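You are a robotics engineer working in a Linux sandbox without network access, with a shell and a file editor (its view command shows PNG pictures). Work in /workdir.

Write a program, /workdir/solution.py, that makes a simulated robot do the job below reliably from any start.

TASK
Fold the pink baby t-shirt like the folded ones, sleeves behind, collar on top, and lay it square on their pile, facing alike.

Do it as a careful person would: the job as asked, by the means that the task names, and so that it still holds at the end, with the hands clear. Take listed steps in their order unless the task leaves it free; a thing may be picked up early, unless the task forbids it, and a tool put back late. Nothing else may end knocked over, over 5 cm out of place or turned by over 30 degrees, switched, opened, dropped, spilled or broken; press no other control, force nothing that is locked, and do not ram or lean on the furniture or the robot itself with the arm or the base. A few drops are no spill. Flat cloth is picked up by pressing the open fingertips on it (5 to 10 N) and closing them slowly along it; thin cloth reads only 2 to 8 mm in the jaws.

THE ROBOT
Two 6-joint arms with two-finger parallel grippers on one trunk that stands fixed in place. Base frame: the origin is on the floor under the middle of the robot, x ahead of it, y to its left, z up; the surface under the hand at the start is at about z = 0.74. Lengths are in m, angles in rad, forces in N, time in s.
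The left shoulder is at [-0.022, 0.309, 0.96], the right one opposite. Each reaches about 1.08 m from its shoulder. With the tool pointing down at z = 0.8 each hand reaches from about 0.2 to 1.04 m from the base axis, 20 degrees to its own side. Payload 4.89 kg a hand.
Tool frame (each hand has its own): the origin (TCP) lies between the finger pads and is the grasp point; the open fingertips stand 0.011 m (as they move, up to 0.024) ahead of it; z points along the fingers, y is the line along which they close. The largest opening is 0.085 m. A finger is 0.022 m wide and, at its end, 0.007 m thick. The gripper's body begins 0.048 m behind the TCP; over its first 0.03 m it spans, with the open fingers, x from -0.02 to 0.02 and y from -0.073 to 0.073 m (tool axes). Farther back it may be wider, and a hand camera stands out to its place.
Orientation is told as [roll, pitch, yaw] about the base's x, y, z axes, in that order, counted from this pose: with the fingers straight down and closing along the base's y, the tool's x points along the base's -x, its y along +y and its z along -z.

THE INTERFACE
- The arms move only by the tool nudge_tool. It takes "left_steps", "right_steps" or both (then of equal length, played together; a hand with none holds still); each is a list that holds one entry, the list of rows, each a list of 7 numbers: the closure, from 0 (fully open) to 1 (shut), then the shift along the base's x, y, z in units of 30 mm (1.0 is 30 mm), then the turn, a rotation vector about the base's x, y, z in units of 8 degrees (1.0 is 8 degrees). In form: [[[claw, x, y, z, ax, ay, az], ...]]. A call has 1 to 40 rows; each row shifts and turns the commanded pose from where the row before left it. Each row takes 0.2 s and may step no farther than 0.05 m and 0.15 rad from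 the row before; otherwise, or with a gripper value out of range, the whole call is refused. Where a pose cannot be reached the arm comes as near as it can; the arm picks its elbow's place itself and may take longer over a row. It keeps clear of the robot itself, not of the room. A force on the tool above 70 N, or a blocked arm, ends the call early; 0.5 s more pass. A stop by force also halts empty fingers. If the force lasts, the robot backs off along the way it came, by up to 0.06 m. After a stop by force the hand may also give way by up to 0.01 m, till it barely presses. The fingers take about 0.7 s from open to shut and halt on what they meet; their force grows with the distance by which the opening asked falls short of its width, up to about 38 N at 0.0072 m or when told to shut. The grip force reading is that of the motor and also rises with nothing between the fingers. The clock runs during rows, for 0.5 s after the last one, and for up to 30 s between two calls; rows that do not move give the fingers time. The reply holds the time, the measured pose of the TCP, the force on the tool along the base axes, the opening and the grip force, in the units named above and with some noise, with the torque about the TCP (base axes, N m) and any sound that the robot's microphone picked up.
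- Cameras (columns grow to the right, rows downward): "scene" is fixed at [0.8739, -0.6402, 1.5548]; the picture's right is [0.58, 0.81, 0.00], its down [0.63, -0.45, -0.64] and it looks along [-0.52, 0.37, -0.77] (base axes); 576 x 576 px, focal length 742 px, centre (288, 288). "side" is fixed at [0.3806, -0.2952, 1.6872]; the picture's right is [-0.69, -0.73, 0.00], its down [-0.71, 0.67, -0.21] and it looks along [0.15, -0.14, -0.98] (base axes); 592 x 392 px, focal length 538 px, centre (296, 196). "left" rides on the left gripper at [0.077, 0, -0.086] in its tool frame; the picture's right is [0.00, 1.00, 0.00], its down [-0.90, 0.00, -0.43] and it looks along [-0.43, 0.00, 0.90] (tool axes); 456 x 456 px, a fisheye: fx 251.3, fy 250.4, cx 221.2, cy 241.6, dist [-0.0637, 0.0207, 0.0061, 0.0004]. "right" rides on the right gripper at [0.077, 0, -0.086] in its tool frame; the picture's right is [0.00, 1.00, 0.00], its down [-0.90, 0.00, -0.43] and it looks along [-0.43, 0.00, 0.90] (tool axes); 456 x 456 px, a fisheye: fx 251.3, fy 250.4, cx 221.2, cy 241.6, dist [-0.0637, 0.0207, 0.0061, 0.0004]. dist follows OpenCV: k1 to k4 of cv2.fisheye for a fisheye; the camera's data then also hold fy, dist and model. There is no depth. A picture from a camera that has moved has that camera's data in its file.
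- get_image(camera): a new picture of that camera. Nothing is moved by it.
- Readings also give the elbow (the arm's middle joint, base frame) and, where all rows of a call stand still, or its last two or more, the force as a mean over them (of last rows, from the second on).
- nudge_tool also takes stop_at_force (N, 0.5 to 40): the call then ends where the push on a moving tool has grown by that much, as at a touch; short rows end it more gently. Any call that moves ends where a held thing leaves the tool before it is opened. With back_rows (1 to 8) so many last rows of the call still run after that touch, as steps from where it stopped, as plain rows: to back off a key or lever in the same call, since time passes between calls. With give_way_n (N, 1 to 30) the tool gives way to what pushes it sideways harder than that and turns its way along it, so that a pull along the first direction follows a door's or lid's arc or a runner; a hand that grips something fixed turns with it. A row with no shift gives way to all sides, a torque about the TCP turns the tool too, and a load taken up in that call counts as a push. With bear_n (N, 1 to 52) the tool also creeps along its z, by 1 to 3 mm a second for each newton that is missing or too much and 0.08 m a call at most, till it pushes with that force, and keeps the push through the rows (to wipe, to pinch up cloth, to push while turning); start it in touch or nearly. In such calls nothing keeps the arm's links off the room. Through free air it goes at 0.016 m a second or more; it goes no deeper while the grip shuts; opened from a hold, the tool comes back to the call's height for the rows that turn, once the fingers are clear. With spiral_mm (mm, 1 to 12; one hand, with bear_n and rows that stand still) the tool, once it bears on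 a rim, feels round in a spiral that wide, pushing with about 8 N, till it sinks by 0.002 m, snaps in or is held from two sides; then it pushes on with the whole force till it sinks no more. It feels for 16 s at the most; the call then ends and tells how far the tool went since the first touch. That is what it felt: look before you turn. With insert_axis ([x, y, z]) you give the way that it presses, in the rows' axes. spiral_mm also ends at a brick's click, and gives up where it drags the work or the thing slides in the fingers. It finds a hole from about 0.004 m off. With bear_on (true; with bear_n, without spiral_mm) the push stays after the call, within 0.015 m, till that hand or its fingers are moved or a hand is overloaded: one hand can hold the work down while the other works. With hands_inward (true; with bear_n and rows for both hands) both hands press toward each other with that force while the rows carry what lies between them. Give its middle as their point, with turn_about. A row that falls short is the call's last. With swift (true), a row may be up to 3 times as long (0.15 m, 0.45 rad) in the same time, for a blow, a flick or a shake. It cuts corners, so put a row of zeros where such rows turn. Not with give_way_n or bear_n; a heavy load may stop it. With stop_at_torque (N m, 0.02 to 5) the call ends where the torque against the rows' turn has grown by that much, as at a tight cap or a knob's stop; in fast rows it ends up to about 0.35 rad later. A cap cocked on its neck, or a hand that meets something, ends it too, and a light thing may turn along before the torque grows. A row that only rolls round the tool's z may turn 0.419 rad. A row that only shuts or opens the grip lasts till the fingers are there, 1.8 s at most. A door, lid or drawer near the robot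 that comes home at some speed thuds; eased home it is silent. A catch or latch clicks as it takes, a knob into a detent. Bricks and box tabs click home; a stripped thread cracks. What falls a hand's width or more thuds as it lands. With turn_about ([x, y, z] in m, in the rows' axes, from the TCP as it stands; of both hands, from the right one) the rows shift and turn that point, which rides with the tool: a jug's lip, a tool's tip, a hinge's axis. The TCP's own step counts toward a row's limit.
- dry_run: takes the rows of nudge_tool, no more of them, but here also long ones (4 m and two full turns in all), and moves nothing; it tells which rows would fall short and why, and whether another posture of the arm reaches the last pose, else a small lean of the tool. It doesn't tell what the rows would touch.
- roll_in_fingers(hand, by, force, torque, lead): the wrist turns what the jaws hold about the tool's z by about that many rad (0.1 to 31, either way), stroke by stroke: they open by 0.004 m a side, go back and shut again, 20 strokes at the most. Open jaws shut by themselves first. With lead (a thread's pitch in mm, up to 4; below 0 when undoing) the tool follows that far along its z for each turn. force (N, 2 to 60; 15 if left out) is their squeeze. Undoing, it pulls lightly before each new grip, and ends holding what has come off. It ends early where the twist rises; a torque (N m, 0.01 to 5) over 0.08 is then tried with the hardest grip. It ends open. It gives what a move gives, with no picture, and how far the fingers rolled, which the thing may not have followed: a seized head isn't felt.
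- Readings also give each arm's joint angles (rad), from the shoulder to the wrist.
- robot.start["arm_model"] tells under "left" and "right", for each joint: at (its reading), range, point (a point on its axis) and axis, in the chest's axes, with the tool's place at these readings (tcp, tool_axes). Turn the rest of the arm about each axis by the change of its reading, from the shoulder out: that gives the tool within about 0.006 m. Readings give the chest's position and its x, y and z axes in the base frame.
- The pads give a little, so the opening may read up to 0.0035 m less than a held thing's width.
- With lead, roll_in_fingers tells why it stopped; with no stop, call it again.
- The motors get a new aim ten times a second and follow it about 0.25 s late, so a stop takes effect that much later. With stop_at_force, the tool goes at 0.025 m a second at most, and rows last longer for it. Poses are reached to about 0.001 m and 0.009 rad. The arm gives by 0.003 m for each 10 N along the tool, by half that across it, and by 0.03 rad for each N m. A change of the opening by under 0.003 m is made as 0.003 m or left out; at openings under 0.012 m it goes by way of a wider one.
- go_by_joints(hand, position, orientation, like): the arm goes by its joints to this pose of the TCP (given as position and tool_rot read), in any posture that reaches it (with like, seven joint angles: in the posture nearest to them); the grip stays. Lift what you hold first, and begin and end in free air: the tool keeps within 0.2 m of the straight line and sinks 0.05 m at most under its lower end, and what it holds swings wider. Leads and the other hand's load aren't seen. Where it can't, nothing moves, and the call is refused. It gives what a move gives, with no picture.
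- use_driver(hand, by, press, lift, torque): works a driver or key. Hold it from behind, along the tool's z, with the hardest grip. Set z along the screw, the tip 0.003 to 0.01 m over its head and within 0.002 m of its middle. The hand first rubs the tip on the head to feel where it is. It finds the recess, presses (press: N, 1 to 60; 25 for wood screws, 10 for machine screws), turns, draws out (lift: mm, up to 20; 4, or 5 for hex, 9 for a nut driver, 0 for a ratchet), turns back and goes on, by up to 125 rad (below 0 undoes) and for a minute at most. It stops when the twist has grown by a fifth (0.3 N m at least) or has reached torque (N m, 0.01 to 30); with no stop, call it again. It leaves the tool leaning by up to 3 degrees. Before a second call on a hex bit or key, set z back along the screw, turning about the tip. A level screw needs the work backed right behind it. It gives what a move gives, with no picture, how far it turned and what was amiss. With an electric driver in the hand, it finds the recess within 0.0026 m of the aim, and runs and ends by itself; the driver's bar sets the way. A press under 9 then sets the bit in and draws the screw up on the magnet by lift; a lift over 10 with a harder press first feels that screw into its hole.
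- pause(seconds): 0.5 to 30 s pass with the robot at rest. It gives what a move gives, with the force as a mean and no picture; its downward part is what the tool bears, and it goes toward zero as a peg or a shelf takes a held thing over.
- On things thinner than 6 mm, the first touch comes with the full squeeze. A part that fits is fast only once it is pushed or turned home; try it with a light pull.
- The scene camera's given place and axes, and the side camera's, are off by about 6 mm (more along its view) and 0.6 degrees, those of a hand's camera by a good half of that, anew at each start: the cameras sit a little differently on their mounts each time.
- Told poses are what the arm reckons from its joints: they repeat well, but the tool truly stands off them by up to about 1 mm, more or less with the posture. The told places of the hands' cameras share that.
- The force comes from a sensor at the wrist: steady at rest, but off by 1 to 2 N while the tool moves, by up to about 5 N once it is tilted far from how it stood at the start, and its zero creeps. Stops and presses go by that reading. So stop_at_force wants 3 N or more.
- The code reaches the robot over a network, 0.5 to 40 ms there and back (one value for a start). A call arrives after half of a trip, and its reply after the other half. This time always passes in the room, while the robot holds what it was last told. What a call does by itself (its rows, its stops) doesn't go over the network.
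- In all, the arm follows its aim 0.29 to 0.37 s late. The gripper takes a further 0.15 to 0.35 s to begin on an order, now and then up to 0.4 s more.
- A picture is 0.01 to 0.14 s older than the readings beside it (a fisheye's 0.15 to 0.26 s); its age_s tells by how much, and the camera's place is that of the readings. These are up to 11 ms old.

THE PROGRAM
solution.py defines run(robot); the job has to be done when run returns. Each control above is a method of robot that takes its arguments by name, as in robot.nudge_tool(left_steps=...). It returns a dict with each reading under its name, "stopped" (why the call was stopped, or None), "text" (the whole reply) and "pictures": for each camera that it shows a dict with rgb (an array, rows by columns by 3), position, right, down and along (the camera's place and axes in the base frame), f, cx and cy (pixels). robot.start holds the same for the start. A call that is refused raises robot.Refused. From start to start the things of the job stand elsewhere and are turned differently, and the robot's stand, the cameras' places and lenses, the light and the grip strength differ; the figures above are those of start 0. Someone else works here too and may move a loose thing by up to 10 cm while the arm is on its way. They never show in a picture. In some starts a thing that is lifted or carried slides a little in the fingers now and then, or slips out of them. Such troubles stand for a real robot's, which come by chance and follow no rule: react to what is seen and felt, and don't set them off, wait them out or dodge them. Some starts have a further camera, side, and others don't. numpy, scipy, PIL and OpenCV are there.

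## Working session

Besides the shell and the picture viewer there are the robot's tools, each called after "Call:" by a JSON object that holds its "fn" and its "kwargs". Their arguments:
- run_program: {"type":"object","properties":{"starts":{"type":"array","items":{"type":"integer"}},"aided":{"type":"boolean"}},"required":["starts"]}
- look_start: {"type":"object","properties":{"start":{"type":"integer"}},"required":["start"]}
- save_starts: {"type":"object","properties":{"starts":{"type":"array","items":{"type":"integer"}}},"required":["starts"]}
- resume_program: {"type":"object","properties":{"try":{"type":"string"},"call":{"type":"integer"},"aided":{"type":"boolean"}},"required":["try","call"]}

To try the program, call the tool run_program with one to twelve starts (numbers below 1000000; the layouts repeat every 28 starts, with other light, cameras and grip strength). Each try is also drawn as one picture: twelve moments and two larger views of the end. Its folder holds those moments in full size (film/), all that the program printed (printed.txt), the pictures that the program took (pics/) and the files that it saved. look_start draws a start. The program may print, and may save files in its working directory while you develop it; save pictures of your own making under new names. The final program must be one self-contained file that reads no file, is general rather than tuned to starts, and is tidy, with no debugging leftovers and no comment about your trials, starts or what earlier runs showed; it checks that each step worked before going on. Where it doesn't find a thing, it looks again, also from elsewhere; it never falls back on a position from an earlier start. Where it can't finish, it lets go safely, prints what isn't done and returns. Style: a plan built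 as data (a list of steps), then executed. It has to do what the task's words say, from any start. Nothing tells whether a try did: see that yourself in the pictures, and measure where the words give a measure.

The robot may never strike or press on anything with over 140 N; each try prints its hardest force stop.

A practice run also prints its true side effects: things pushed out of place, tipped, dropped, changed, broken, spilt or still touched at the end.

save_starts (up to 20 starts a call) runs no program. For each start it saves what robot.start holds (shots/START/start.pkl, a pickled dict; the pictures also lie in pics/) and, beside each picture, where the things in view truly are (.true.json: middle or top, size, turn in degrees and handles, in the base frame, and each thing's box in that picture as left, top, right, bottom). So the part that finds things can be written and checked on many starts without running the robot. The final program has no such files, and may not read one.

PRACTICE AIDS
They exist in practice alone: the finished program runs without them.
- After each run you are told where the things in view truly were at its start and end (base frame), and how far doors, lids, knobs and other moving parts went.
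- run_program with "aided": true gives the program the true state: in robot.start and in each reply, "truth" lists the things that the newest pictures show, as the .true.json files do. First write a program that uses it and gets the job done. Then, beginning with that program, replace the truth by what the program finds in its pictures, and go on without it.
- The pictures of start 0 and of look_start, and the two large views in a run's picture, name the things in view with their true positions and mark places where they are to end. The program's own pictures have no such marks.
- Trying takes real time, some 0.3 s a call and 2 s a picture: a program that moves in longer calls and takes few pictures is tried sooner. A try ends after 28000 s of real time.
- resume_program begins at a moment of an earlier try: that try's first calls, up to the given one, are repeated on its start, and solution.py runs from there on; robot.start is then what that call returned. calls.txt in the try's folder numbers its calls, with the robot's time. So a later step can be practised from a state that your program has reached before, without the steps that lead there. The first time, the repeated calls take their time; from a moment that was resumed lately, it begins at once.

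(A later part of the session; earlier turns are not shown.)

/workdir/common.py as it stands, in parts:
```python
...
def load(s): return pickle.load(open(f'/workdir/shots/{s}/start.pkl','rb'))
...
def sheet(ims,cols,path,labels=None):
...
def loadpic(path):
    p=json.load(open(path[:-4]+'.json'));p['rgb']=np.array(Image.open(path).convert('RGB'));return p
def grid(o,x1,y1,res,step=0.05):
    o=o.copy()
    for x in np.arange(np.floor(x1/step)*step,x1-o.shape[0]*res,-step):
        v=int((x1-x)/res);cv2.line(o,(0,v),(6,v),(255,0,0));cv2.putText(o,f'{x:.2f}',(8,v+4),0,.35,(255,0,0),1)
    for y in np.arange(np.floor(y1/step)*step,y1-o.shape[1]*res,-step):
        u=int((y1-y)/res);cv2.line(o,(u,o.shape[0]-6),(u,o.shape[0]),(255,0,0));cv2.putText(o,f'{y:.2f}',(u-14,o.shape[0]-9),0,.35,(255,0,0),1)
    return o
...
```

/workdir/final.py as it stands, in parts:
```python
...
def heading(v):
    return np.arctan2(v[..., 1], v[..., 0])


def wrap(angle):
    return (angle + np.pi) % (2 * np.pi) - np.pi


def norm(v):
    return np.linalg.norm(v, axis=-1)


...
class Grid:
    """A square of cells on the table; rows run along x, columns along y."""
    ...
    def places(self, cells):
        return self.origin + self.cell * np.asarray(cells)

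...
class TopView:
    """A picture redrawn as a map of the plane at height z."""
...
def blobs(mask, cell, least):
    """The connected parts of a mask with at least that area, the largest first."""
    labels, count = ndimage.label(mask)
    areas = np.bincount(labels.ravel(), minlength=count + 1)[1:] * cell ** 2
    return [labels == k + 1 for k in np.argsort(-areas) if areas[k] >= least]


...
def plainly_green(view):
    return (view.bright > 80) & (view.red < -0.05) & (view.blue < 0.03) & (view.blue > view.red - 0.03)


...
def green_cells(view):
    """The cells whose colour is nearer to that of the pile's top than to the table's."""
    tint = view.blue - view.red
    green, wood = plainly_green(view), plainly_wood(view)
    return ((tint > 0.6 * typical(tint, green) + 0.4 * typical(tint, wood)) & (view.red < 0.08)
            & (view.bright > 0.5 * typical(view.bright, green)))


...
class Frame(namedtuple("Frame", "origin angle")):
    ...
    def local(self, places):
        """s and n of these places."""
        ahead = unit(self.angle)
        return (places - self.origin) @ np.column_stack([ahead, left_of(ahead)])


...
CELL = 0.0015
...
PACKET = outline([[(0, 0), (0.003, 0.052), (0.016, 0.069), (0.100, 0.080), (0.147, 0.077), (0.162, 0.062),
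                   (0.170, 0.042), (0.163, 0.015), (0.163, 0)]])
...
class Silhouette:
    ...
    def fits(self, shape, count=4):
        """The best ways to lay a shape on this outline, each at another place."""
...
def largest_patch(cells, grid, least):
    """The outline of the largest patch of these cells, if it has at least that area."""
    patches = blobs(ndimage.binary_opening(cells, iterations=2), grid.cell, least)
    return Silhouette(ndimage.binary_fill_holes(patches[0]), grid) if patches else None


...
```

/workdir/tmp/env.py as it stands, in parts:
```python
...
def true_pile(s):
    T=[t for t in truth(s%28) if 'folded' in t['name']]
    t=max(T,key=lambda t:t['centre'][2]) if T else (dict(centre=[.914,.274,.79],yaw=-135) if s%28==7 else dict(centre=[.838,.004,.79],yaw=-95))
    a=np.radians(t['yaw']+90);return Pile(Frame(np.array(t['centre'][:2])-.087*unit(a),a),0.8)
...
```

```bash
cd /workdir; sed -n 900,1250p final.py; cat src/debug.py tmp/dev_end.py; cat tmp/q7.py
```

```text
    return min((route.cost for route in routes if route), default=NO_WAY)


def choose_route(step, holds, room, pile):
    """The poses for a step, with the place of the lay picked for the sake of the next step; or None."""
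    piles = [pile, find_berth(pile, room)] if step.then == len(PLAN) - 1 else [pile]
    options = []
    for hold in holds:
        if room.distance(hold.places).max() > 0:
            continue
        for target, cost in free_places(step, hold.side, room, piles) if step.needs else [(pile.frame, 0.0)]:
            route = best_route(step, hold, target, pile, GAP)
            if route and step.needs:
                cost += cost_ahead(PLAN[step.then], target, piles[-1])
                cost += 0.5 * max(abs(wrap(target.angle - pile.frame.angle)) - 1.4, 0)
                if hold.frame:
                    cost += 0.1 * abs(wrap(target.angle - hold.frame.angle))
            if route:
                options.append((cost + hold.cost + route.cost, route.poses))
    for cost, poses in sorted(options, key=lambda option: option[0]):
        narrow = drawn_in(poses, width_of(poses[1]))
        if is_safe(rows_through(poses), pile) and (not step.taut or is_safe(rows_through(narrow), pile)):
            return poses
    return None


def slide_route(pile, shift, lean, room):
    """The poses with which one hand slides the pile along one of its axes with its open fingers; or None."""
    direction = shift / norm(shift)
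    half = np.abs(pile.frame.local(pile.frame.origin + direction)) @ [PILE_LENGTH / 2, PILE_WIDTH / 2]
    contact = pile.centre - (half + 0.011) * direction
    if room.distance(contact - 0.06 * direction) > -0.03 or room.distance(pile.centre + shift) > -half - 0.01:
        return None
    stroke = norm(shift) + 0.04 * lean      # leaning fingers first go in under the pile's round edge
    path = [(-0.035, 0.13), (-0.035, -0.002), (stroke, -0.002), (stroke - 0.04, -0.002), (stroke - 0.05, 0.13)]
    for hand in sorted(HANDS, key=lambda h: norm(contact - BASE[h][:2])):
        poses = np.array([pose_of(contact + u * direction, TABLE_Z + z, heading(direction), lean * direction)
                          for u, z in path])
        poses = unwound(hand, within_reach(hand, poses, radial(hand, poses), 0.3)[0])
        poses[:, 2] += 0.045 * np.abs(poses[:, 4:] @ left_of(direction))
        poses = np.array([[pose if h == hand else PARK[h] for h in HANDS] for pose in poses])
        if is_safe(rows_through(poses), None):
            return poses
    return None


def axis_shifts(pile, distance):
    return distance * unit(pile.frame.angle + np.pi / 2 * np.arange(4))


def find_berth(pile, room):
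    """Where both hands can lay the shirt on the pile: where it stands, or slid a little along an axis."""
    def cost(shift, turn):
        centre, angle = pile.centre + shift + [0.01, 0.0], pile.frame.angle + turn
        there = Pile(Frame(centre - PILE_LENGTH / 2 * unit(angle), angle), pile.top)
        return cost_ahead(PLAN[-1], there.shifted(np.array([-0.1, -0.5 * centre[1]])).frame, there, pile.top)

    if cost(0.0, 0.0) < NO_WAY:
        return pile
    options = [(NO_WAY, pile)]
    for distance in (0.08, 0.12, 0.16, 0.20, 0.24):
        for shift in sorted(axis_shifts(pile, distance), key=lambda shift: norm(pile.centre + shift))[:2]:
            berth = pile.shifted(shift)
            ways = slide_route(pile, shift, 0.0, room), slide_route(berth, -shift, LADEN_LEAN, room)
            if all(way is not None for way in ways):
                options.append((np.mean([cost(shift, turn) for turn in (-0.1, 0.0, 0.1)]) + 3 * distance, berth))
    return min(options, key=lambda option: option[0])[1]


# ---------------------------------------------------------------------- job

CAMERA_UP, CAMERA_BACK = 0.11, 0.077      # a hand's camera, from the fingertips
MOST_STEPS = 24


class Job:
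    def __init__(self, robot):
        self.hands = Hands(robot)
        self.fixed_cameras = [name for name in robot.start["pictures"] if name not in HANDS]
        self.overview = list(robot.start["pictures"].values())
        self.survey = []
        self.pile = None
        self.room = None
        self.home = None      # where the pile stood, once it has been slid away
        self.held = self.hands.poses()[:, :2]
        self.doubted = np.full(2, np.inf)

    def travel(self, left, right, rest=0):
        """Take the empty hands to these poses by a way on which they touch nothing."""
        start = self.hands.poses()
        goal = Way(left, right, FAST, rest)
        high = [leant_out(h, pose_of(p, max(p[2], 0.95), p[3], p[4:])) for h, p in zip(HANDS, (left, right))]
        for ways in ([], [Way(*high)], [Way(start[0], PARK["right"]), Way(left, PARK["right"])],
                     [Way(PARK["left"], start[1]), Way(PARK["left"], right)],
                     [Way(PARK["left"], start[1]), Way(PARK["left"], PARK["right"]), Way(*high)],
                     [Way(start[0], PARK["right"]), Way(PARK["left"], PARK["right"]), Way(*high)]):
            if is_safe(rows_between(start, ways + [goal])[2:], self.pile):
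                return self.hands.follow(ways + [goal])
        raise Trouble("the arms have no free way")

    def send(self, hand, pose, claw, rest=0):
        """Take one hand to a pose and park the other."""
        self.hands.claw = {h: claw if h == hand else OPEN for h in HANDS}
        self.travel(*(pose if h == hand else PARK[h] for h in HANDS), rest=rest)

    def look(self, place, floor, aside=0.0):
        """A picture of a place from above, taken by the nearer hand."""
        hand = nearer_hand(place)
        ahead = radial(hand, place)
        height = TABLE_Z + (0.45 if floor == TABLE_Z else 0.42) - CAMERA_UP
        for back in np.arange(0.0, 0.4, 0.01):
            pose = pose_of(place + (CAMERA_BACK - 0.03 - back) * ahead + aside * left_of(ahead), height, heading(ahead))
            if posture(hand, pose).spare > 0.015:
                break
        self.send(hand, pose, OPEN, rest=2)
        return self.hands.picture(hand)

    def feel(self, place, z):
        """The height of a surface that is seen at about z, found by a light touch."""
        hand = nearer_hand(place)
        self.send(hand, leant_out(hand, pose_of(place, z + 0.03, heading(radial(hand, place)))), SHUT)
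        top = self.hands.touch(hand)
        self.let_go()
        return top

    def search(self, what, test, see, place):
        """Look at a place; if the thing is not there, look for it with all cameras and from elsewhere."""
        for lookout in (None, (0.65, -0.25), (0.65, 0.25), (0.85, 0.0), None):
            for _ in range(3):
                if place is None:
                    break
                found, centre = see(place)
                if found and norm(centre - place) < 0.06:
                    return found
                place = centre
            pictures = [self.look(np.array(lookout), TABLE_Z)] if lookout else []
            place = rough_place(pictures + [self.hands.picture(name) for name in self.fixed_cameras], test)
        raise Trouble(f"{what} is not to be seen")

    def see_shirt(self, place):
        floor = self.floor_at(place)
        picture = self.look(place, floor)
        sight = read_shirt(picture, place, floor, self.pile, self.held)
        if sight is None:
            return None, None
        if self.room is None:
            self.room = free_room(self.survey + [picture], self.pile)
        return sight if self.floor_at(sight.shirt.centre) == floor else None, sight.shirt.centre

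    def floor_at(self, place):
        return self.pile.top if self.pile.distance(place) == 0 else TABLE_Z

    def see_pile(self, place):
        def top_shape():
            view = TopView(picture, Grid(place, 0.25, CELL), top - 0.008)
            return largest_patch(green_cells(view), view.grid, 0.012)

        top = self.pile.top if self.pile else TABLE_Z + 0.06
        picture = self.look(place, top)
        shape = top_shape()
        if shape and self.pile is None and norm(shape.centre - place) < 0.06:
            self.survey = [picture, self.look(shape.centre, top, aside=-0.12)]
            top = self.feel(shape.centre, top_height(self.survey, shape.centre))
            shape = top_shape()
        if shape is None:
            return None, None
        fit = shape.fits(PACKET)[0]
        return Pile(fit.frame, top) if fit.misfit < 0.012 else None, shape.centre

    def find_pile(self, place):
        self.pile = self.search("the pile", plainly_green, self.see_pile, place)

    def find_shirt(self, place):
        return self.search("the shirt", plainly_pink, self.see_shirt, place)

    def check_unmoved(self, sight, poses):
        """Make sure that the hands, hovering over their pinches, still see the cloth where it was."""
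        if norm(sight.shirt.centre - self.doubted) < 0.005:
            return
        for hand, pose in zip(HANDS, poses):
            view = TopView(self.hands.picture(hand), Grid(pose, 0.12, 0.002), pose[2] - HOVER + 0.006)
            places = view.grid.all_places()
            depth = sight.shirt.distance(places)
            near = (norm(places - pose[:2]) < 0.045) & (view.bright > 60) & (np.abs(depth) > 0.006)
            if near.any() and (pink_cells(view) != (depth < 0))[near].mean() > 0.15:
                self.doubted = sight.shirt.centre
                raise Trouble("the shirt has been moved")

    def perform(self, step, poses, sight):
        """Pinch, lift, carry, lay and let go."""
        hands = self.hands
        first_lay = len(poses) - 1 - len(step.lay)
        route = drawn_in(poses, width_of(poses[1])) if step.taut else poses
        hands.claw = dict.fromkeys(HANDS, READY)
        self.travel(*route[0], rest=1)
        self.check_unmoved(sight, route[0])
        hands.follow([Way(*route[1], GENTLE)])
        try:
            hands.pinch()
            hands.check_hold()
            hands.follow([Way(*p, CARRY) for p in route[2:first_lay]] + [Way(*route[first_lay], CARRY, 3)])
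            hands.check_hold()
            if step.taut:
                route = drawn_in(poses, hands.stretch(poses[first_lay]))
                hands.check_hold()
            hands.follow([Way(*p, GENTLE) for p in route[first_lay + 1:-1]])
        except Slip:
            self.put_down(step, route)
            raise
        finally:
            self.held = hands.poses()[:, :2]
        self.let_go()
        side = np.sign(self.pile.frame.local(self.held)[:, 1].mean())
        for s, n in step.pats:
            self.pat(self.pile.frame.at(s, side * n))

    def pat(self, place):
        """Press a side fold on the pile flat, with both fingertips in line along it."""
        hand = nearer_hand(place)
        ahead = heading(radial(hand, place))
        yaw = ahead + wrap(2 * (self.pile.frame.angle - ahead) + np.pi) / 2
        for height in (0.09, 0.02):
            self.send(hand, leant_out(hand, pose_of(place, self.pile.top + height, yaw)), NARROW)
        self.hands.press(hand, 8, 5)
        self.let_go()

    def put_down(self, step, route):
        """After a slip, lay down what the hands still hold: back where it lay, or on along the route."""
        hands = self.hands
        for _ in range(4):
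            lines = np.linspace(route[1:-2, :, :3], route[2:-1, :, :3], 20)
            passed = 1 + norm(lines - hands.poses()[:, :3]).sum(-1).min(0).argmin()
            onward = len(hands.holding()) == 2 or passed >= (3 if step.needs else len(route) - 4)
            rest = route[passed + 1:-1] if onward else route[passed:0:-1]
            try:
                return hands.follow([Way(*p, GENTLE) for p in rest]) if hands.holding() else None
            except Slip:
                continue

    def let_go(self):
        """Open the fingers and lift the hands clear."""
        hands = self.hands
        if SHUT in hands.claw.values():
            hands.grip(RELEASE)
        poses = hands.poses()
        poses[:, 2] = np.maximum(poses[:, 2], np.minimum(poses[:, 2] + HOVER, TABLE_Z + 0.15))
        hands.follow([Way(*(leant_out(h, p) for h, p in zip(HANDS, poses)), CARRY)])

    def slide(self, shift, lean):
        """Slide the pile along the one of its axes that is nearest to that shift."""
        direction = max(axis_shifts(self.pile, 1.0), key=lambda axis: axis @ shift)
        shift = direction * (direction @ shift)
        poses = slide_route(self.pile, shift, lean, self.room)
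        if poses is None:
            raise Trouble("the arms have no way to slide the pile")
        self.hands.claw = dict.fromkeys(HANDS, OPEN)
        self.travel(*poses[0])
        self.hands.follow([Way(*pair, step) for pair, step in zip(poses[1:], (GENTLE, 0.01, GENTLE, GENTLE))])
        self.pile = self.pile.shifted(shift)

    def fetch_pile(self, shirt):
        """Look at the pile anew, and slide it within the reach of both hands if it stands too far."""
        self.find_pile(self.pile.centre)
        berth = find_berth(self.pile, self.room)
        if berth is not self.pile and berth.distance(shirt.rim).min() > 0:
            self.home = self.pile.centre if self.home is None else self.home
            self.slide(berth.centre - self.pile.centre, 0.0)
            self.find_pile(berth.centre)

    def return_pile(self):
        """Slide the pile back till it is seen where it stood."""
        slides = 0
        while self.home is not None and norm(self.home - self.pile.centre) > 0.03:
            if slides == 3:
                raise Trouble("the pile is not back in its place")
            slides += 1
            self.slide(self.home - self.pile.centre, LADEN_LEAN)
            place, top = self.pile.centre, self.pile.top
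            view = TopView(self.look(place, top), Grid(place, 0.25, CELL), top + 0.01)
            shape = largest_patch(pink_cells(view) | green_cells(view), view.grid, 0.012)
            if shape is None:
                raise Trouble("the pile is not to be seen")
            self.pile = self.pile.shifted(shape.centre - place)

    def draw_nearer(self, shirt):
        """Drag the shirt with one hand toward where both hands reach it, and give where it then lies."""
        goals = shirt.centre + 0.15 * unit(np.arange(0.0, 2 * np.pi, 0.3))
        goals = goals[(self.room.distance(goals) < -0.1) & (self.pile.distance(goals) > 0.15)]
        if not len(goals) or self.pile.distance(shirt.centre) < 0.03:
            raise Trouble("the shirt lies so that the hands cannot take it up")
        goal = min(goals, key=lambda place: max(norm(place - BASE[h][:2]) for h in HANDS))
        hand = nearer_hand(shirt.centre)
        yaw = heading(radial(hand, shirt.centre))
        for height in (0.12, 0.025):
            self.send(hand, leant_out(hand, pose_of(shirt.centre, TABLE_Z + height, yaw)), READY)
        self.hands.press(hand, 5, 10)
        self.hands.pinch([hand])
        self.send(hand, leant_out(hand, pose_of(goal, TABLE_Z + 0.04, yaw)), SHUT)
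        self.let_go()
        return goal

    def advance(self, sight, tried):
        """Do the furthest step that applies, unless its aim was just missed twice; give where the shirt then lies."""
        for step in PLAN[::-1] + REMEDIES:
            holds = step.find(step, sight)
            if not holds or tried[-2:] == [step.then] * 2:
                continue
            if not step.needs:
                self.fetch_pile(sight.shirt)
            poses = choose_route(step, holds, self.room, self.pile)
            if poses is None:
                continue
            tried.append(step.then)
            try:
                self.perform(step, poses, sight)
            except Trouble:
                self.let_go()
                return sight.shirt.centre
            if not step.needs:
                return self.pile.centre
            return (0.6 * poses[-2, :, :2] + 0.4 * poses[-1 - len(step.lay), :, :2]).mean(0)
        tried.append(0)
        return self.draw_nearer(sight.shirt)

    def work(self):
        self.find_pile(rough_place(self.overview, plainly_green))
        sight = self.find_shirt(rough_place(self.overview, plainly_pink))
        tried = []
        while faults_of(sight):
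            if len(tried) == MOST_STEPS:
                raise Trouble("the shirt " + " and ".join(faults_of(sight)))
            sight = self.find_shirt(self.advance(sight, tried))
        if self.home is not None:
            self.return_pile()
            if self.find_shirt(self.pile.centre).green > MOST_GREEN:
                raise Trouble("the shirt has shifted on the pile while that was slid back")

    def park(self):
        self.send("left", PARK["left"], OPEN)


def run(robot):
    job = Job(robot)
    for part in (job.work, job.let_go, job.return_pile, job.park):
        try:
            part()
        except Exception as trouble:
            print(f"Not done: {trouble}.")


import time as _time, builtins as _b
DEBUG = True
_T0 = _time.time()
def log(*a):
    with open('log.txt', 'a') as f: _b.print(*a, file=f)
def debug_call(hands, rows):
    L = hands.reading
    n = len(next(iter(rows.values())))
    log(f"   call {n} rows t={L['time_s']} wall={_time.time()-_T0:.0f}", *[f"| {h[0]} {np.round(hands.pose(h),3).tolist()} F={L[h+'_contact_force']} o={L[h+'_opening']}" for h in HANDS], L['stopped'] or '')
    if L['stopped'] or 'short' in L['text']: log('   TEXT', [l for l in L['text'].split('\n') if 'short' in l or 'stop' in l])
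def debug_route(step, cost, poses):
    log(f"ROUTE {step.name}: cost {cost:.2f} pinch {poses[1,:,:2].round(3).tolist()} end {poses[-2,:,:2].round(3).tolist()}",
        'lean pinch', np.round(np.degrees(norm(poses[1,:,4:]))), 'max', np.round(np.degrees(norm(poses[:,:,4:]).max(0))), 'end', np.round(np.degrees(norm(poses[-2,:,4:]))),
        'gap %.3f' % arm_gap(poses[:,0], poses[:,1]).min())
def debug_fault(job, step):
    pass
_N=[0]
def debug_sight(view, shirt, white):
    from PIL import Image
    im=np.clip(view.rgb,0,255).astype('u1')
    for q in shirt.rim: im[tuple(np.round((q-shirt.grid.origin)/shirt.grid.cell).astype(int))]=(0,0,0)
    _N[0]+=1
    Image.fromarray(im[::-1,::-1]).save(f'sight{_N[0]:02d}.png')
    log('SIGHT',_N[0],'centre',np.round(shirt.centre,3),'area %.4f white %.5f'%(shirt.area,white.sum()*shirt.grid.cell**2),
        *['%s %.1f (%.3f %.3f %.0f)'%(k,1000*f.misfit,*f.frame.origin,np.degrees(f.frame.angle)) for k,sh in dict(hem=HEM,flat=FLAT,half=HALVED).items() for f in shirt.fits(sh)[:1] if f.misfit<0.03])
def debug_end(job):
    pass

from PIL import Image
def debug_end(job):
    F=job.pile.frame; d=unit(F.angle); best=None
    for lean in (1.0,0.8,0.6):
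        for hand in HANDS:
            p=unwound(hand,pose_of(F.at(-0.08),job.pile.top+0.045,F.angle,lean*d))
            if best is None and is_safe(np.array([[p if h==hand else PARK[h] for h in HANDS]]),job.pile) and p[0]>0.38: best=hand,p
    if best is None: return
    try:
        up=best[1]+[0,0,0.06,0,0,0]
        job.send(best[0],up,OPEN); job.send(best[0],best[1],OPEN,rest=2)
        r=job.hands.robot.get_image(camera=best[0])
        Image.fromarray(r['pictures'][best[0]]['rgb'][::-1,::-1]).save('ob_0.png')
        log('TOPZ',[t.get('top_z') for t in r.get('truth',[]) if 'pink' in t['name']])
        job.send(best[0],up,OPEN)
    except Trouble as t: log('TROUBLE',t)
from env import *
d='../runs/045_start147'
fs=[f for f in sorted(glob.glob(d+'/pics/*.png')) if 'scene' not in f and 'side' not in f and '000_' not in f]
ims=[];lab=[]
for f in fs:
    p=loadpic(f)
    if abs(p['position'][2]-1.16)<.012:
        c=np.array(p['position'][:2]);v=TopView(p,Grid(c,.25,CELL),.792);S=largest_patch(green_cells(v),v.grid,.012)
        im=v.rgb.clip(0,255).astype('u1');t=''
        if S:
            for q in S.rim: im[tuple(np.round((q-S.grid.origin)/CELL).astype(int))]=(255,0,0)
            t=' '.join('%.0f:%.1f'%(np.degrees(x.frame.angle),1000*x.misfit) for x in S.fits(PACKET))
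        ims.append(im[::-1,::-1]);lab.append(f[-12:-4]+' '+t)
sheet(ims,4,'a1.png',lab)
```

```bash
cd /workdir/tmp; cat env.py; python q7.py; grep -n "PILE\|SIGHT\|ROUTE" ../runs/045_start147/log.txt | head -30; grep -n "DEBUG" ../src/*.py
```

```text
import sys,glob,time,pickle,os
sys.path.insert(0,'/workdir');sys.path.insert(0,'/workdir/tmp')
from common import *
import base
from base import *
base.log=print
np.set_printoptions(linewidth=200,suppress=True,precision=3)
def why(step,hold,target,pile,extra=0,orders=((0,1),(1,0))):
    places, heights, outward = track(step, hold, target, TABLE_Z if step.needs else pile.top)
    keep=base.is_clear;base.is_clear=lambda *a:True
    for a,b in orders:
        line = places[:, a] - places[:, b]
        if (line[:, 1] < -0.6 * norm(line)).any(): continue
        R={h:list(hand_routes(h,places[:,k],heights,outward[:,k],step.splays[0]+extra,pile)) for h,k in (('left',a),('right',b))}
        for h in HANDS:
            for r in R[h]:
                st=posture(h,r.poses);c,rad=arm_balls(h,r.poses);g=np.full(c.shape[:-1],TABLE_Z);g[pile.distance(c[...,:2])<rad+.01]=pile.top
                print(h,'spare',(st.spare*1000).astype(int),'roll %.1f %.1f'%(st.roll.min(),st.roll.max()),'gnd',((c[...,2]-rad-g).min(-1)*1000).astype(int),'lean',np.degrees(norm(r.poses[:,4:])).astype(int))
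        for l in R['left']:
            for r in R['right']: print('gap',(arm_gap(l.poses,r.poses)*1000).astype(int))
    base.is_clear=keep
def true_pile(s):
    T=[t for t in truth(s%28) if 'folded' in t['name']]
    t=max(T,key=lambda t:t['centre'][2]) if T else (dict(centre=[.914,.274,.79],yaw=-135) if s%28==7 else dict(centre=[.838,.004,.79],yaw=-95))
    a=np.radians(t['yaw']+90);return Pile(Frame(np.array(t['centre'][:2])-.087*unit(a),a),0.8)
def true_heap(s):
    return np.array([t for t in truth(s%28) if 'pink' in t['name']][0]['centre'][:2])
8:PILE [0.9148 0.2703] -45.7 0.799900155999687 0.003242587266257033
10:SIGHT 1 centre [ 0.798 -0.021] area 0.0274 white 0.00000 half 29.7 (0.862 -0.063 149)
11:ROUTE spread it by the cuffs: cost 0.16 pinch [[0.767, 0.065], [0.803, -0.127]] end [[0.643, 0.132], [0.831, -0.194]] lean pinch [0. 0.] max [0. 5.] end [0. 0.] gap 0.070
23:SIGHT 2 centre [ 0.647 -0.083] area 0.0639 white 0.00000 hem 6.9 (0.543 -0.146 33)
24:ROUTE lay it flat by the hem: cost 0.15 pinch [[0.497, -0.047], [0.61, -0.231]] end [[0.496, -0.05], [0.604, -0.237]] lean pinch [0. 0.] max [ 0. 24.] end [0. 0.] gap 0.069
35:SIGHT 3 centre [ 0.673 -0.073] area 0.0894 white 0.00201 hem 6.0 (0.528 -0.157 30) flat 5.8 (0.528 -0.157 29)
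36:ROUTE fold the lower half behind: cost 0.73 pinch [[0.626, 0.017], [0.728, -0.166]] end [[0.796, -0.024], [0.593, -0.078]] lean pinch [0. 0.] max [28.  0.] end [0. 0.] gap 0.039
47:SIGHT 4 centre [ 0.718 -0.124] area 0.0490 white 0.00156 hem 19.4 (0.691 -0.042 -75) half 9.4 (0.688 -0.047 -75)
49:PILE [0.9147 0.2727] -45.5 0.799900155999687 0.0034050220259232446
53:PILE [0.82 0.16] -127.2 0.799900155999687 0.008277801344171167
54:ROUTE fold the sleeves behind, onto the pile: cost 0.37 pinch [[0.775, -0.046], [0.807, -0.163]] end [[0.905, 0.172], [0.832, 0.076]] lean pinch [11. 11.] max [22. 25.] end [11. 11.] gap 0.036
69:SIGHT 5 centre [0.827 0.161] area 0.0244 white 0.00130
74:PILE back [0.00109346 0.00168183]
76:SIGHT 6 centre [0.918 0.272] area 0.0249 white 0.00117
../src/c_move.py:62:        DEBUG and debug_call(self, rows)
../src/debug.py:4:DEBUG = True
../src/e_shape.py:158:    DEBUG and debug_sight(view, shirt, white)
../src/e_shape.py:170:    DEBUG and log('PACKET', size.round(3), overhang.round(3).tolist(), 'fill %.3f green %.4f' % (sight.shirt.area / size.prod(), sight.green), sight.print_place is not None and frame.local(sight.print_place).round(3))
../src/g_route.py:159:            DEBUG and debug_route(step, cost, poses)
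../src/h_job.py:57:        DEBUG and log('TOP', z, top)
../src/h_job.py:102:        DEBUG and log('PILE', np.round(fit.frame.at(0.087), 4), round(np.degrees(fit.frame.angle), 1), top, fit.misfit)
../src/h_job.py:120:            DEBUG and log('   hover', hand, round((pink_cells(view) != (depth < 0))[near].mean(), 3))
../src/h_job.py:138:            DEBUG and debug_fault(self, step)
../src/h_job.py:221:            DEBUG and log('PILE back', self.pile.centre - self.home)
../src/h_job.py:255:                DEBUG and log('TROUBLE', trouble)
../src/h_job.py:272:        DEBUG and debug_end(self)
../src/h_job.py:280:        DEBUG and self.hands.picture('scene')
../src/h_job.py:289:            DEBUG and log(__import__('traceback').format_exc())
```

View /workdir/tmp/a1.png

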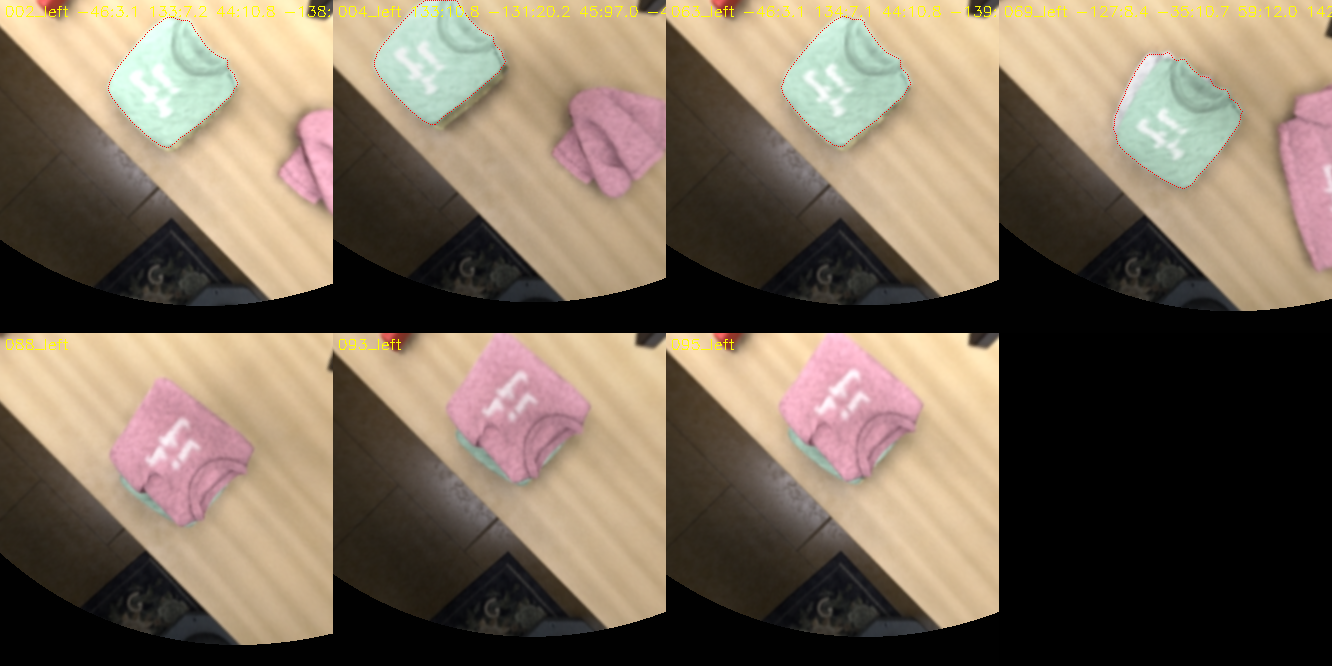

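```bash
cd /workdir/tmp; cat > r1.py <<'EOF'
from env import *
import re
out=[]
for d in sorted(glob.glob('../runs/0[34]*_start*')):
    s=int(d.split('start')[-1])
    fs=[f for f in sorted(glob.glob(d+'/pics/*.png')) if 'scene' not in f and 'side' not in f and '000_' not in f]
    import json
    for f in fs:
        try: j=json.load(open(f[:-4]+'.json'))
        except Exception as e: continue
        if abs(j['position'][2]-1.16)>.012: continue
        p=loadpic(f)
        a=np.array(p['along']);c=np.array(p['position'][:2])
        v=TopView(p,Grid(c,.3,.003),.792)
        g=ndimage.binary_opening(plainly_green(v),iterations=2)
        b=blobs(g,.003,.015)
        if not b: continue
        c=v.grid.places(np.argwhere(b[0]).mean(0))
        out.append((f,s,c))
pickle.dump(out,open('pilepics.pkl','wb'));print(len(out),len({s for f,s,c in out}))
EOF
time python r1.py
```

```text
240 63
real	0m5.195s
user	0m4.434s
sys	0m0.702s
```

```bash
cd /workdir/tmp; cat > r2.py <<'EOF'
from env import *
out=pickle.load(open('pilepics.pkl','rb'))
rows=[];ims=[];lab=[]
for f,s,c in out:
    p=loadpic(f)
    v=TopView(p,Grid(c,.25,CELL),.792);S=largest_patch(green_cells(v),v.grid,.012)
    if S is None: continue
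    F=S.fits(PACKET)
    T=true_pile(s)
    inner=ndimage.binary_erosion(S.mask,iterations=6)
    dark=ndimage.grey_closing(v.bright,9)-v.bright
    light=v.red-ndimage.grey_opening(v.red,15)
    smooth=ndimage.gaussian_filter(v.bright,1)
    cells=np.argwhere(inner)
    pale=v.grid.places(cells[np.argsort(-v.red[inner])[:550]]).mean(0)
    dk=v.grid.places(cells[np.argsort(v.bright[inner])[:300]]).mean(0)
    good=min(F,key=lambda x:abs(wrap(x.frame.angle-T.frame.angle)))
    rows.append((np.degrees(wrap(F[0].frame.angle-T.frame.angle)),1000*F[0].misfit,1000*F[1].misfit,np.degrees(wrap(heading(dk-pale)-good.frame.angle)),*(1000*good.frame.local(pale)),*(1000*good.frame.local(dk)),norm(c-T.centre)*1000))
    r=rows[-1]
    if abs(r[0])>15 or r[1]>5.5 or abs(r[3])>25:
        print(f[8:],np.round(r,1))
        im=v.rgb.clip(0,255).astype('u1')
        for q in S.rim: im[tuple(np.round((q-S.grid.origin)/CELL).astype(int))]=(255,0,0)
        for q,col in ((pale,(0,0,255)),(dk,(0,0,0))):
            k=np.round((q-S.grid.origin)/CELL).astype(int);im[k[0]-2:k[0]+3,k[1]-2:k[1]+3]=col
        ims.append(im[::-1,::-1][50:-50,50:-50]);lab.append(f[8:].replace('/pics','').replace('start',''))
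rows=np.array(rows);print(np.percentile(rows,[0,2,10,50,90,98,100],axis=0).round(1))
sheet(ims[:30],6,'a1.png',lab[:30])
EOF
time python r2.py
```

```text
045_start147/pics/069_left.png [-82.5   8.5  10.8 -50.6  83.8  48.3 141.9 -22.3 151.3]
[[-82.5   2.3   6.1 -50.6  54.6   5.4 125.7 -28.7   0.2]
 [ -4.6   2.3   6.2 -24.4  56.    8.  126.8 -24.5   1. ]
 [ -0.9   2.5   6.4 -20.7  57.3   9.3 131.9 -19.2   2.2]
 [  0.1   2.8   6.9  -8.5  58.7  10.8 136.9  -0.6   5.3]
 [  0.9   3.5   7.6   8.5  60.2  11.9 143.   21.9   9.1]
 [  1.3   4.1   8.   11.7  61.1  13.1 146.2  27.5 164.5]
 [  1.4   8.5  10.8  15.5  83.8  48.3 149.8  33.1 251.4]]
real	0m19.291s
user	0m17.904s
sys	0m1.162s
```

View /workdir/tmp/a1.png

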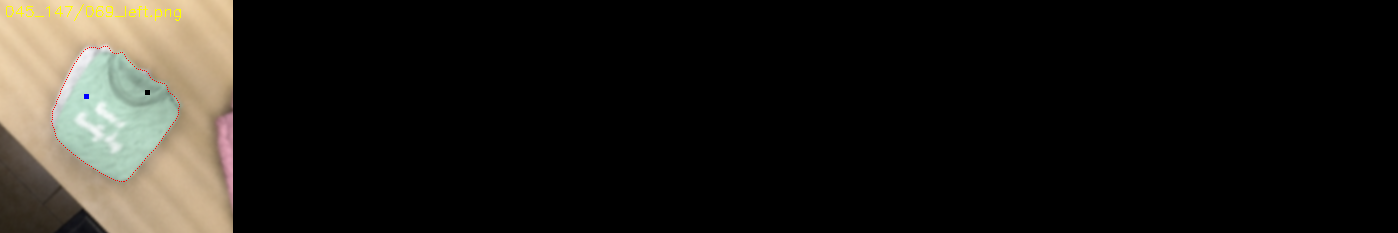

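```bash
cd /workdir; python - <<'EOF'
from PIL import Image
import glob
d='runs/045_start147/pics/'
ims=[Image.open(d+n).crop((110,100,330,320)).resize((660,660),Image.LANCZOS) for n in ('063_left.png','069_left.png')]
o=Image.new('RGB',(1320,660));[o.paste(m,(660*i,0)) for i,m in enumerate(ims)];o.save('tmp/a.png')
EOF
sed -n 48,54p runs/045_start147/log.txt | cut -c1-260; ls runs/045_start147; cat runs/045_start147/*.txt | grep -i "folded" | head
```

```text
   call 12 rows t=129.8 wall=841 | l [0.863, 0.28, 1.05, -0.171, -0.002, 0.005] F=[-0.2, -0.2, -0.8] o=0.0853 | r [0.42, -0.419, 1.05, -0.004, -0.005, -0.002] F=[0.2, 0.5, -0.6] o=0.0853 
PILE [0.9147 0.2727] -45.5 0.799900155999687 0.0034050220259232446
   call 18 rows t=134.7 wall=847 | l [1.005, 0.361, 0.877, -2.369, 0.213, -0.017] F=[-0.5, -0.3, -0.4] o=0.0853 | r [0.421, -0.42, 1.05, -0.004, 0.005, -0.004] F=[-0.2, 0.6, -0.4] o=0.0853 
   call 36 rows t=142.5 wall=864 | l [0.902, 0.257, 0.87, -2.365, 0.0, 0.003] F=[-0.2, 0.0, -1.4] o=0.0853 | r [0.42, -0.419, 1.05, 0.003, -0.002, 0.004] F=[-0.4, 0.6, 0.0] o=0.0853 
   call 17 rows t=146.6 wall=868 | l [0.827, 0.151, 1.051, -0.335, 0.006, 0.005] F=[-0.2, -0.2, -0.7] o=0.0853 | r [0.42, -0.419, 1.05, 0.003, -0.002, 0.005] F=[-0.4, 0.9, -0.4] o=0.0853 
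PILE [0.82 0.16] -127.2 0.799900155999687 0.008277801344171167
ROUTE fold the sleeves behind, onto the pile: cost 0.37 pinch [[0.775, -0.046], [0.807, -0.163]] end [[0.905, 0.172], [0.832, 0.076]] lean pinch [11. 11.] max [22. 25.] end [11. 11.] gap 0.036
calls.txt
film
film.png
log.txt
pics
printed.txt
sight01.png
sight02.png
sight03.png
sight04.png
sight05.png
sight06.png
solution.py
```

View /workdir/tmp/a.png

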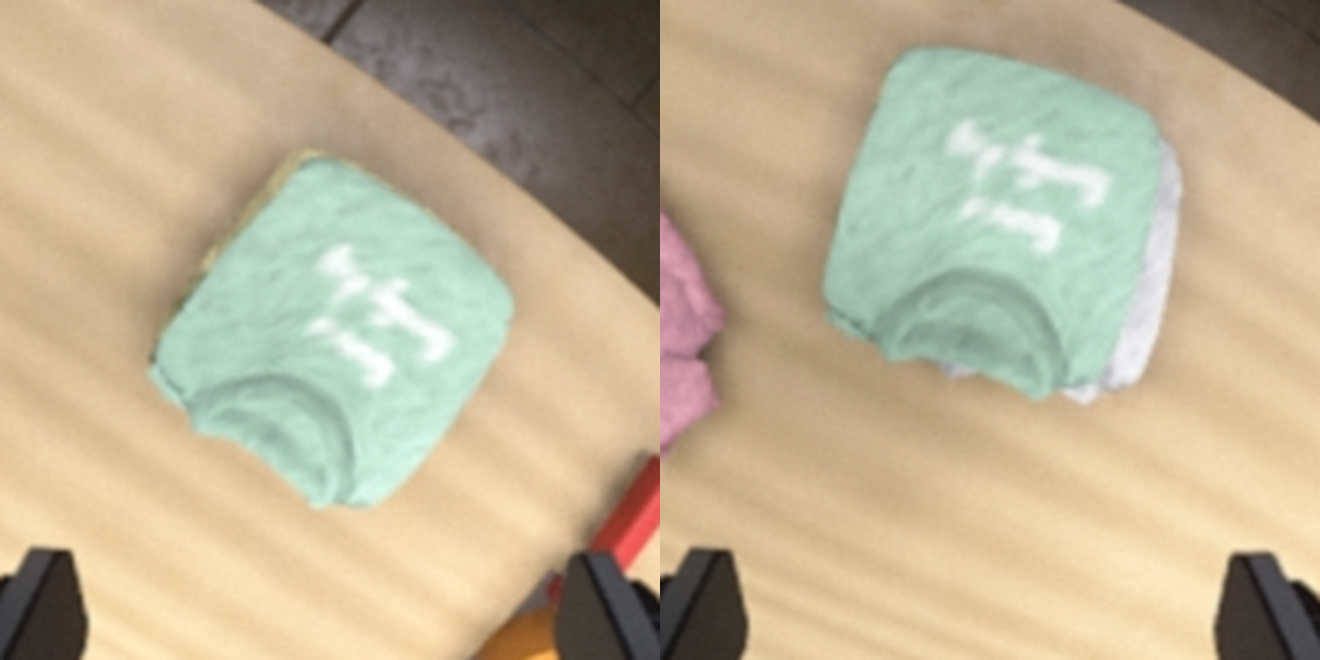

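```bash
cd /workdir/tmp; cat > r3.py <<'EOF'
from env import *
out=pickle.load(open('pilepics.pkl','rb'))
ims=[];lab=[]
for f,s,c in out:
    T=true_pile(s)
    if norm(c-T.centre)<0.05: continue
    p=loadpic(f)
    v=TopView(p,Grid(c,.15,.001),.792)
    ims.append(v.rgb.clip(0,255).astype('u1')[::-1,::-1]);lab.append(f[8:].replace('/pics','').replace('start','')[:-4]+' L%d'%(s%28))
sheet(ims[:30],5,'a1.png',lab[:30])
EOF
time python r3.py; grep -h -A3 "^PILE" ../runs/04[45]_start{147,160,162,163,134,135,132}/log.txt 2>/dev/null | cut -c1-200 | head -60
```

```text
PILE [0.9148 0.2703] -45.7 0.799900155999687 0.003242587266257033
   call 14 rows t=23.6 wall=49 | l [0.42, 0.419, 1.05, 0.0, -0.002, -0.002] F=[0.5, -0.3, -0.2] o=0.0848 | r [0.755, -0.034, 1.08, 0.504, -0.005, 0.002] F=[0.8, 0.8, -0.1] o=0.0853 
SIGHT 1 centre [ 0.798 -0.021] area 0.0274 white 0.00000 half 29.7 (0.862 -0.063 149)
ROUTE spread it by the cuffs: cost 0.16 pinch [[0.767, 0.065], [0.803, -0.127]] end [[0.643, 0.132], [0.831, -0.194]] lean pinch [0. 0.] max [0. 5.] end [0. 0.] gap 0.070
--
PILE [0.9147 0.2727] -45.5 0.799900155999687 0.0034050220259232446
   call 18 rows t=134.7 wall=847 | l [1.005, 0.361, 0.877, -2.369, 0.213, -0.017] F=[-0.5, -0.3, -0.4] o=0.0853 | r [0.421, -0.42, 1.05, -0.004, 0.005, -0.004] F=[-0.2, 0.6, -0.4] o=0.0853 
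   call 36 rows t=142.5 wall=864 | l [0.902, 0.257, 0.87, -2.365, 0.0, 0.003] F=[-0.2, 0.0, -1.4] o=0.0853 | r [0.42, -0.419, 1.05, 0.003, -0.002, 0.004] F=[-0.4, 0.6, 0.0] o=0.0853 
   call 17 rows t=146.6 wall=868 | l [0.827, 0.151, 1.051, -0.335, 0.006, 0.005] F=[-0.2, -0.2, -0.7] o=0.0853 | r [0.42, -0.419, 1.05, 0.003, -0.002, 0.005] F=[-0.4, 0.9, -0.4] o=0.0853 
PILE [0.82 0.16] -127.2 0.799900155999687 0.008277801344171167
ROUTE fold the sleeves behind, onto the pile: cost 0.37 pinch [[0.775, -0.046], [0.807, -0.163]] end [[0.905, 0.172], [0.832, 0.076]] lean pinch [11. 11.] max [22. 25.] end [11. 11.] gap 0.036
   call 16 rows t=150.6 wall=874 | l [0.776, -0.045, 0.81, -1.31, 0.043, -0.187] F=[0.7, -0.7, -0.8] o=0.0352 | r [0.807, -0.163, 0.81, 1.829, -0.05, 0.197] F=[-0.3, 0.3, 0.1] o=0.0356 
   hover left 0.0
--
PILE back [0.00109346 0.00168183]
   call 3 rows t=200.7 wall=1353 | l [0.864, 0.283, 1.05, -0.167, 0.0, 0.002] F=[0.2, -0.1, -0.9] o=0.0853 | r [0.42, -0.42, 1.051, 0.003, 0.002, -0.004] F=[-0.2, -0.1, -0.2] o=0.0853 
SIGHT 6 centre [0.918 0.272] area 0.0249 white 0.00117
   call 10 rows t=203.8 wall=1358 | l [0.42, 0.42, 1.049, -0.0, 0.002, -0.006] F=[0.6, -0.3, 0.3] o=0.0853 | r [0.42, -0.42, 1.049, -0.005, 0.002, -0.002] F=[0.2, 0.8, -0.7] o=0.0853 
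--
PILE [0.8474 0.2153] -20.8 0.8003002999993749 0.0024126270175911487
   call 13 rows t=22.1 wall=39 | l [0.42, 0.419, 1.05, -0.005, 0.002, -0.009] F=[0.5, 0.2, 0.2] o=0.0853 | r [0.78, -0.063, 1.08, 0.464, 0.0, 0.0] F=[0.1, 0.2, 0.2] o=0.0853 
SIGHT 1 centre [ 0.795 -0.067] area 0.0267 white 0.00000
ROUTE spread it by the cuffs: cost 0.75 pinch [[0.71, -0.034], [0.876, -0.13]] end [[0.86, 0.069], [0.86, -0.307]] lean pinch [0. 0.] max [ 0. 14.] end [0. 0.] gap 0.036
--
PILE [0.847  0.2123] -21.0 0.8003002999993749 0.0025941721657291054
   call 13 rows t=134.3 wall=772 | l [0.893, 0.33, 0.87, -1.941, -0.001, 0.003] F=[-0.1, -0.8, 0.1] o=0.0853 | r [0.42, -0.42, 1.051, -0.002, -0.002, 0.001] F=[-0.3, 0.5, -0.2] o=0.0853 
   call 31 rows t=141.1 wall=784 | l [0.854, 0.233, 0.87, -1.939, 0.0, 0.001] F=[0.2, -0.4, -0.7] o=0.0853 | r [0.421, -0.421, 1.05, -0.002, -0.002, 0.001] F=[-0.5, 1.0, 0.4] o=0.0853 
   call 13 rows t=144.4 wall=787 | l [0.811, 0.097, 1.051, -0.405, 0.001, -0.003] F=[0.2, -0.6, 0.2] o=0.0853 | r [0.419, -0.419, 1.05, -0.002, -0.002, 0.001] F=[-0.4, 0.1, 0.6] o=0.0853 
PILE [0.7984 0.109 ] -25.5 0.8003002999993749 0.0026364475700829644
ROUTE fold the sleeves behind, onto the pile: cost 0.54 pinch [[0.697, -0.171], [0.76, -0.275]] end [[0.717, 0.081], [0.827, 0.029]] lean pinch [11. 11.] max [20. 38.] end [11. 10.] gap 0.024
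   call 18 rows t=148.7 wall=792 | l [0.697, -0.17, 0.81, -1.023, 0.102, -0.167] F=[0.8, -0.2, 0.6] o=0.0359 | r [0.76, -0.276, 0.81, 2.117, -0.101, 0.174] F=[-0.2, 0.2, -0.4] o=0.0356 
   hover left 0.0
--
PILE back [0.00198614 0.00560801]
   call 3 rows t=205.1 wall=1187 | l [0.847, 0.218, 1.05, -0.253, 0.001, -0.004] F=[0.7, -1.0, -0.1] o=0.0853 | r [0.42, -0.42, 1.05, 0.004, -0.0, 0.002] F=[-0.5, 0.2, 0.5] o=0.0848 
SIGHT 6 centre [0.849 0.218] area 0.0280 white 0.00129 half 26.9 (0.879 0.294 -112)
   call 10 rows t=208.0 wall=1192 | l [0.42, 0.42, 1.05, -0.0, 0.003, -0.002] F=[1.2, 0.1, -0.1] o=0.0853 | r [0.42, -0.42, 1.05, 0.004, -0.0, 0.002] F=[-0.5, 0.1, 0.5] o=0.0848 
--
PILE [0.8655 0.3129] -34.4 0.8005000479999839 0.0026164440708525945
   call 13 rows t=22.0 wall=40 | l [0.42, 0.42, 1.051, -0.002, -0.0, -0.007] F=[0.1, -0.2, -0.3] o=0.0853 | r [0.755, -0.029, 1.081, 0.509, 0.002, 0.001] F=[0.2, -0.4, 0.0] o=0.085 
SIGHT 1 centre [ 0.775 -0.033] area 0.0269 white 0.00000
ROUTE spread it by the cuffs: cost 0.23 pinch [[0.688, -0.001], [0.857, -0.095]] end [[0.78, 0.169], [0.78, -0.207]] lean pinch [0. 0.] max [ 0. 14.] end [0. 0.] gap 0.041
--
PILE [0.8653 0.3129] -34.4 0.8005000479999839 0.002788462215597974
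   call 15 rows t=138.7 wall=788 | l [0.937, 0.417, 0.87, -2.171, -0.003, -0.004] F=[-0.2, 0.1, -0.2] o=0.085 | r [0.42, -0.421, 1.05, -0.002, -0.0, -0.003] F=[0.5, -0.5, 0.5] o=0.085 
   call 36 rows t=146.6 wall=803 | l [0.855, 0.297, 0.871, -2.178, 0.005, -0.001] F=[-0.3, -0.1, -0.4] o=0.0853 | r [0.42, -0.42, 1.051, -0.002, -0.0, -0.003] F=[0.0, -0.3, 0.2] o=0.085 
   call 16 rows t=150.4 wall=807 | l [0.819, 0.166, 1.05, -0.319, 0.003, -0.003] F=[-0.2, 0.0, -0.5] o=0.0853 | r [0.42, -0.42, 1.051, 0.007, 0.005, 0.004] F=[0.0, -0.5, 0.3] o=0.085 
PILE [0.7692 0.1867] -40.5 0.8005000479999839 0.0028788513648833032
ROUTE fold the sleeves behind, onto the pile: cost 0.44 pinch [[0.644, -0.105], [0.701, -0.212]] end [[0.684, 0.181], [0.776, 0.102]] lean pinch [11. 11.] max [11. 42.] end [11. 11.] gap 0.038
   call 18 rows t=154.8 wall=812 | l [0.645, -0.105, 0.81, -1.082, 0.092, -0.172] F=[-0.4, -0.1, -0.3] o=0.0356 | r [0.699, -0.212, 0.809, 2.053, -0.092, 0.166] F=[-0.2, -0.6, 0.5] o=0.0356 
   hover left 0.0
--
PILE back [-0.00272659 -0.00045527]
   call 3 rows t=212.9 wall=1225 | l [0.869, 0.311, 1.05, -0.136, -0.004, -0.004] F=[0.0, -0.2, -0.1] o=0.085 | r [0.42, -0.42, 1.051, -0.002, -0.0, -0.003] F=[-0.2, -0.1, 0.2] o=0.0853 
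SIGHT 6 centre [0.862 0.312] area 0.0279 white 0.00142
   call 10 rows t=216.0 wall=1230 | l [0.42, 0.42, 1.05, 0.002, 0.005, 0.0] F=[0.3, -0.9, -0.2] o=0.085 | r [0.42, -0.42, 1.049, 0.005, -0.0, 0.004] F=[0.1, -0.5, 0.3] o=0.0853 
--
PILE [0.8153 0.3461] -9.6 0.800300095999872 0.0026048386410693638
   call 10 rows t=21.3 wall=38 | l [0.763, 0.043, 1.081, -0.487, 0.004, -0.002] F=[0.3, 0.5, 0.2] o=0.0853 | r [0.42, -0.421, 1.05, -0.0, 0.0, 0.0] F=[-0.4, 0.4, -0.5] o=0.0853 
SIGHT 1 centre [0.751 0.045] area 0.0275 white 0.00000
real	0m1.250s
user	0m1.306s
sys	0m0.131s
```

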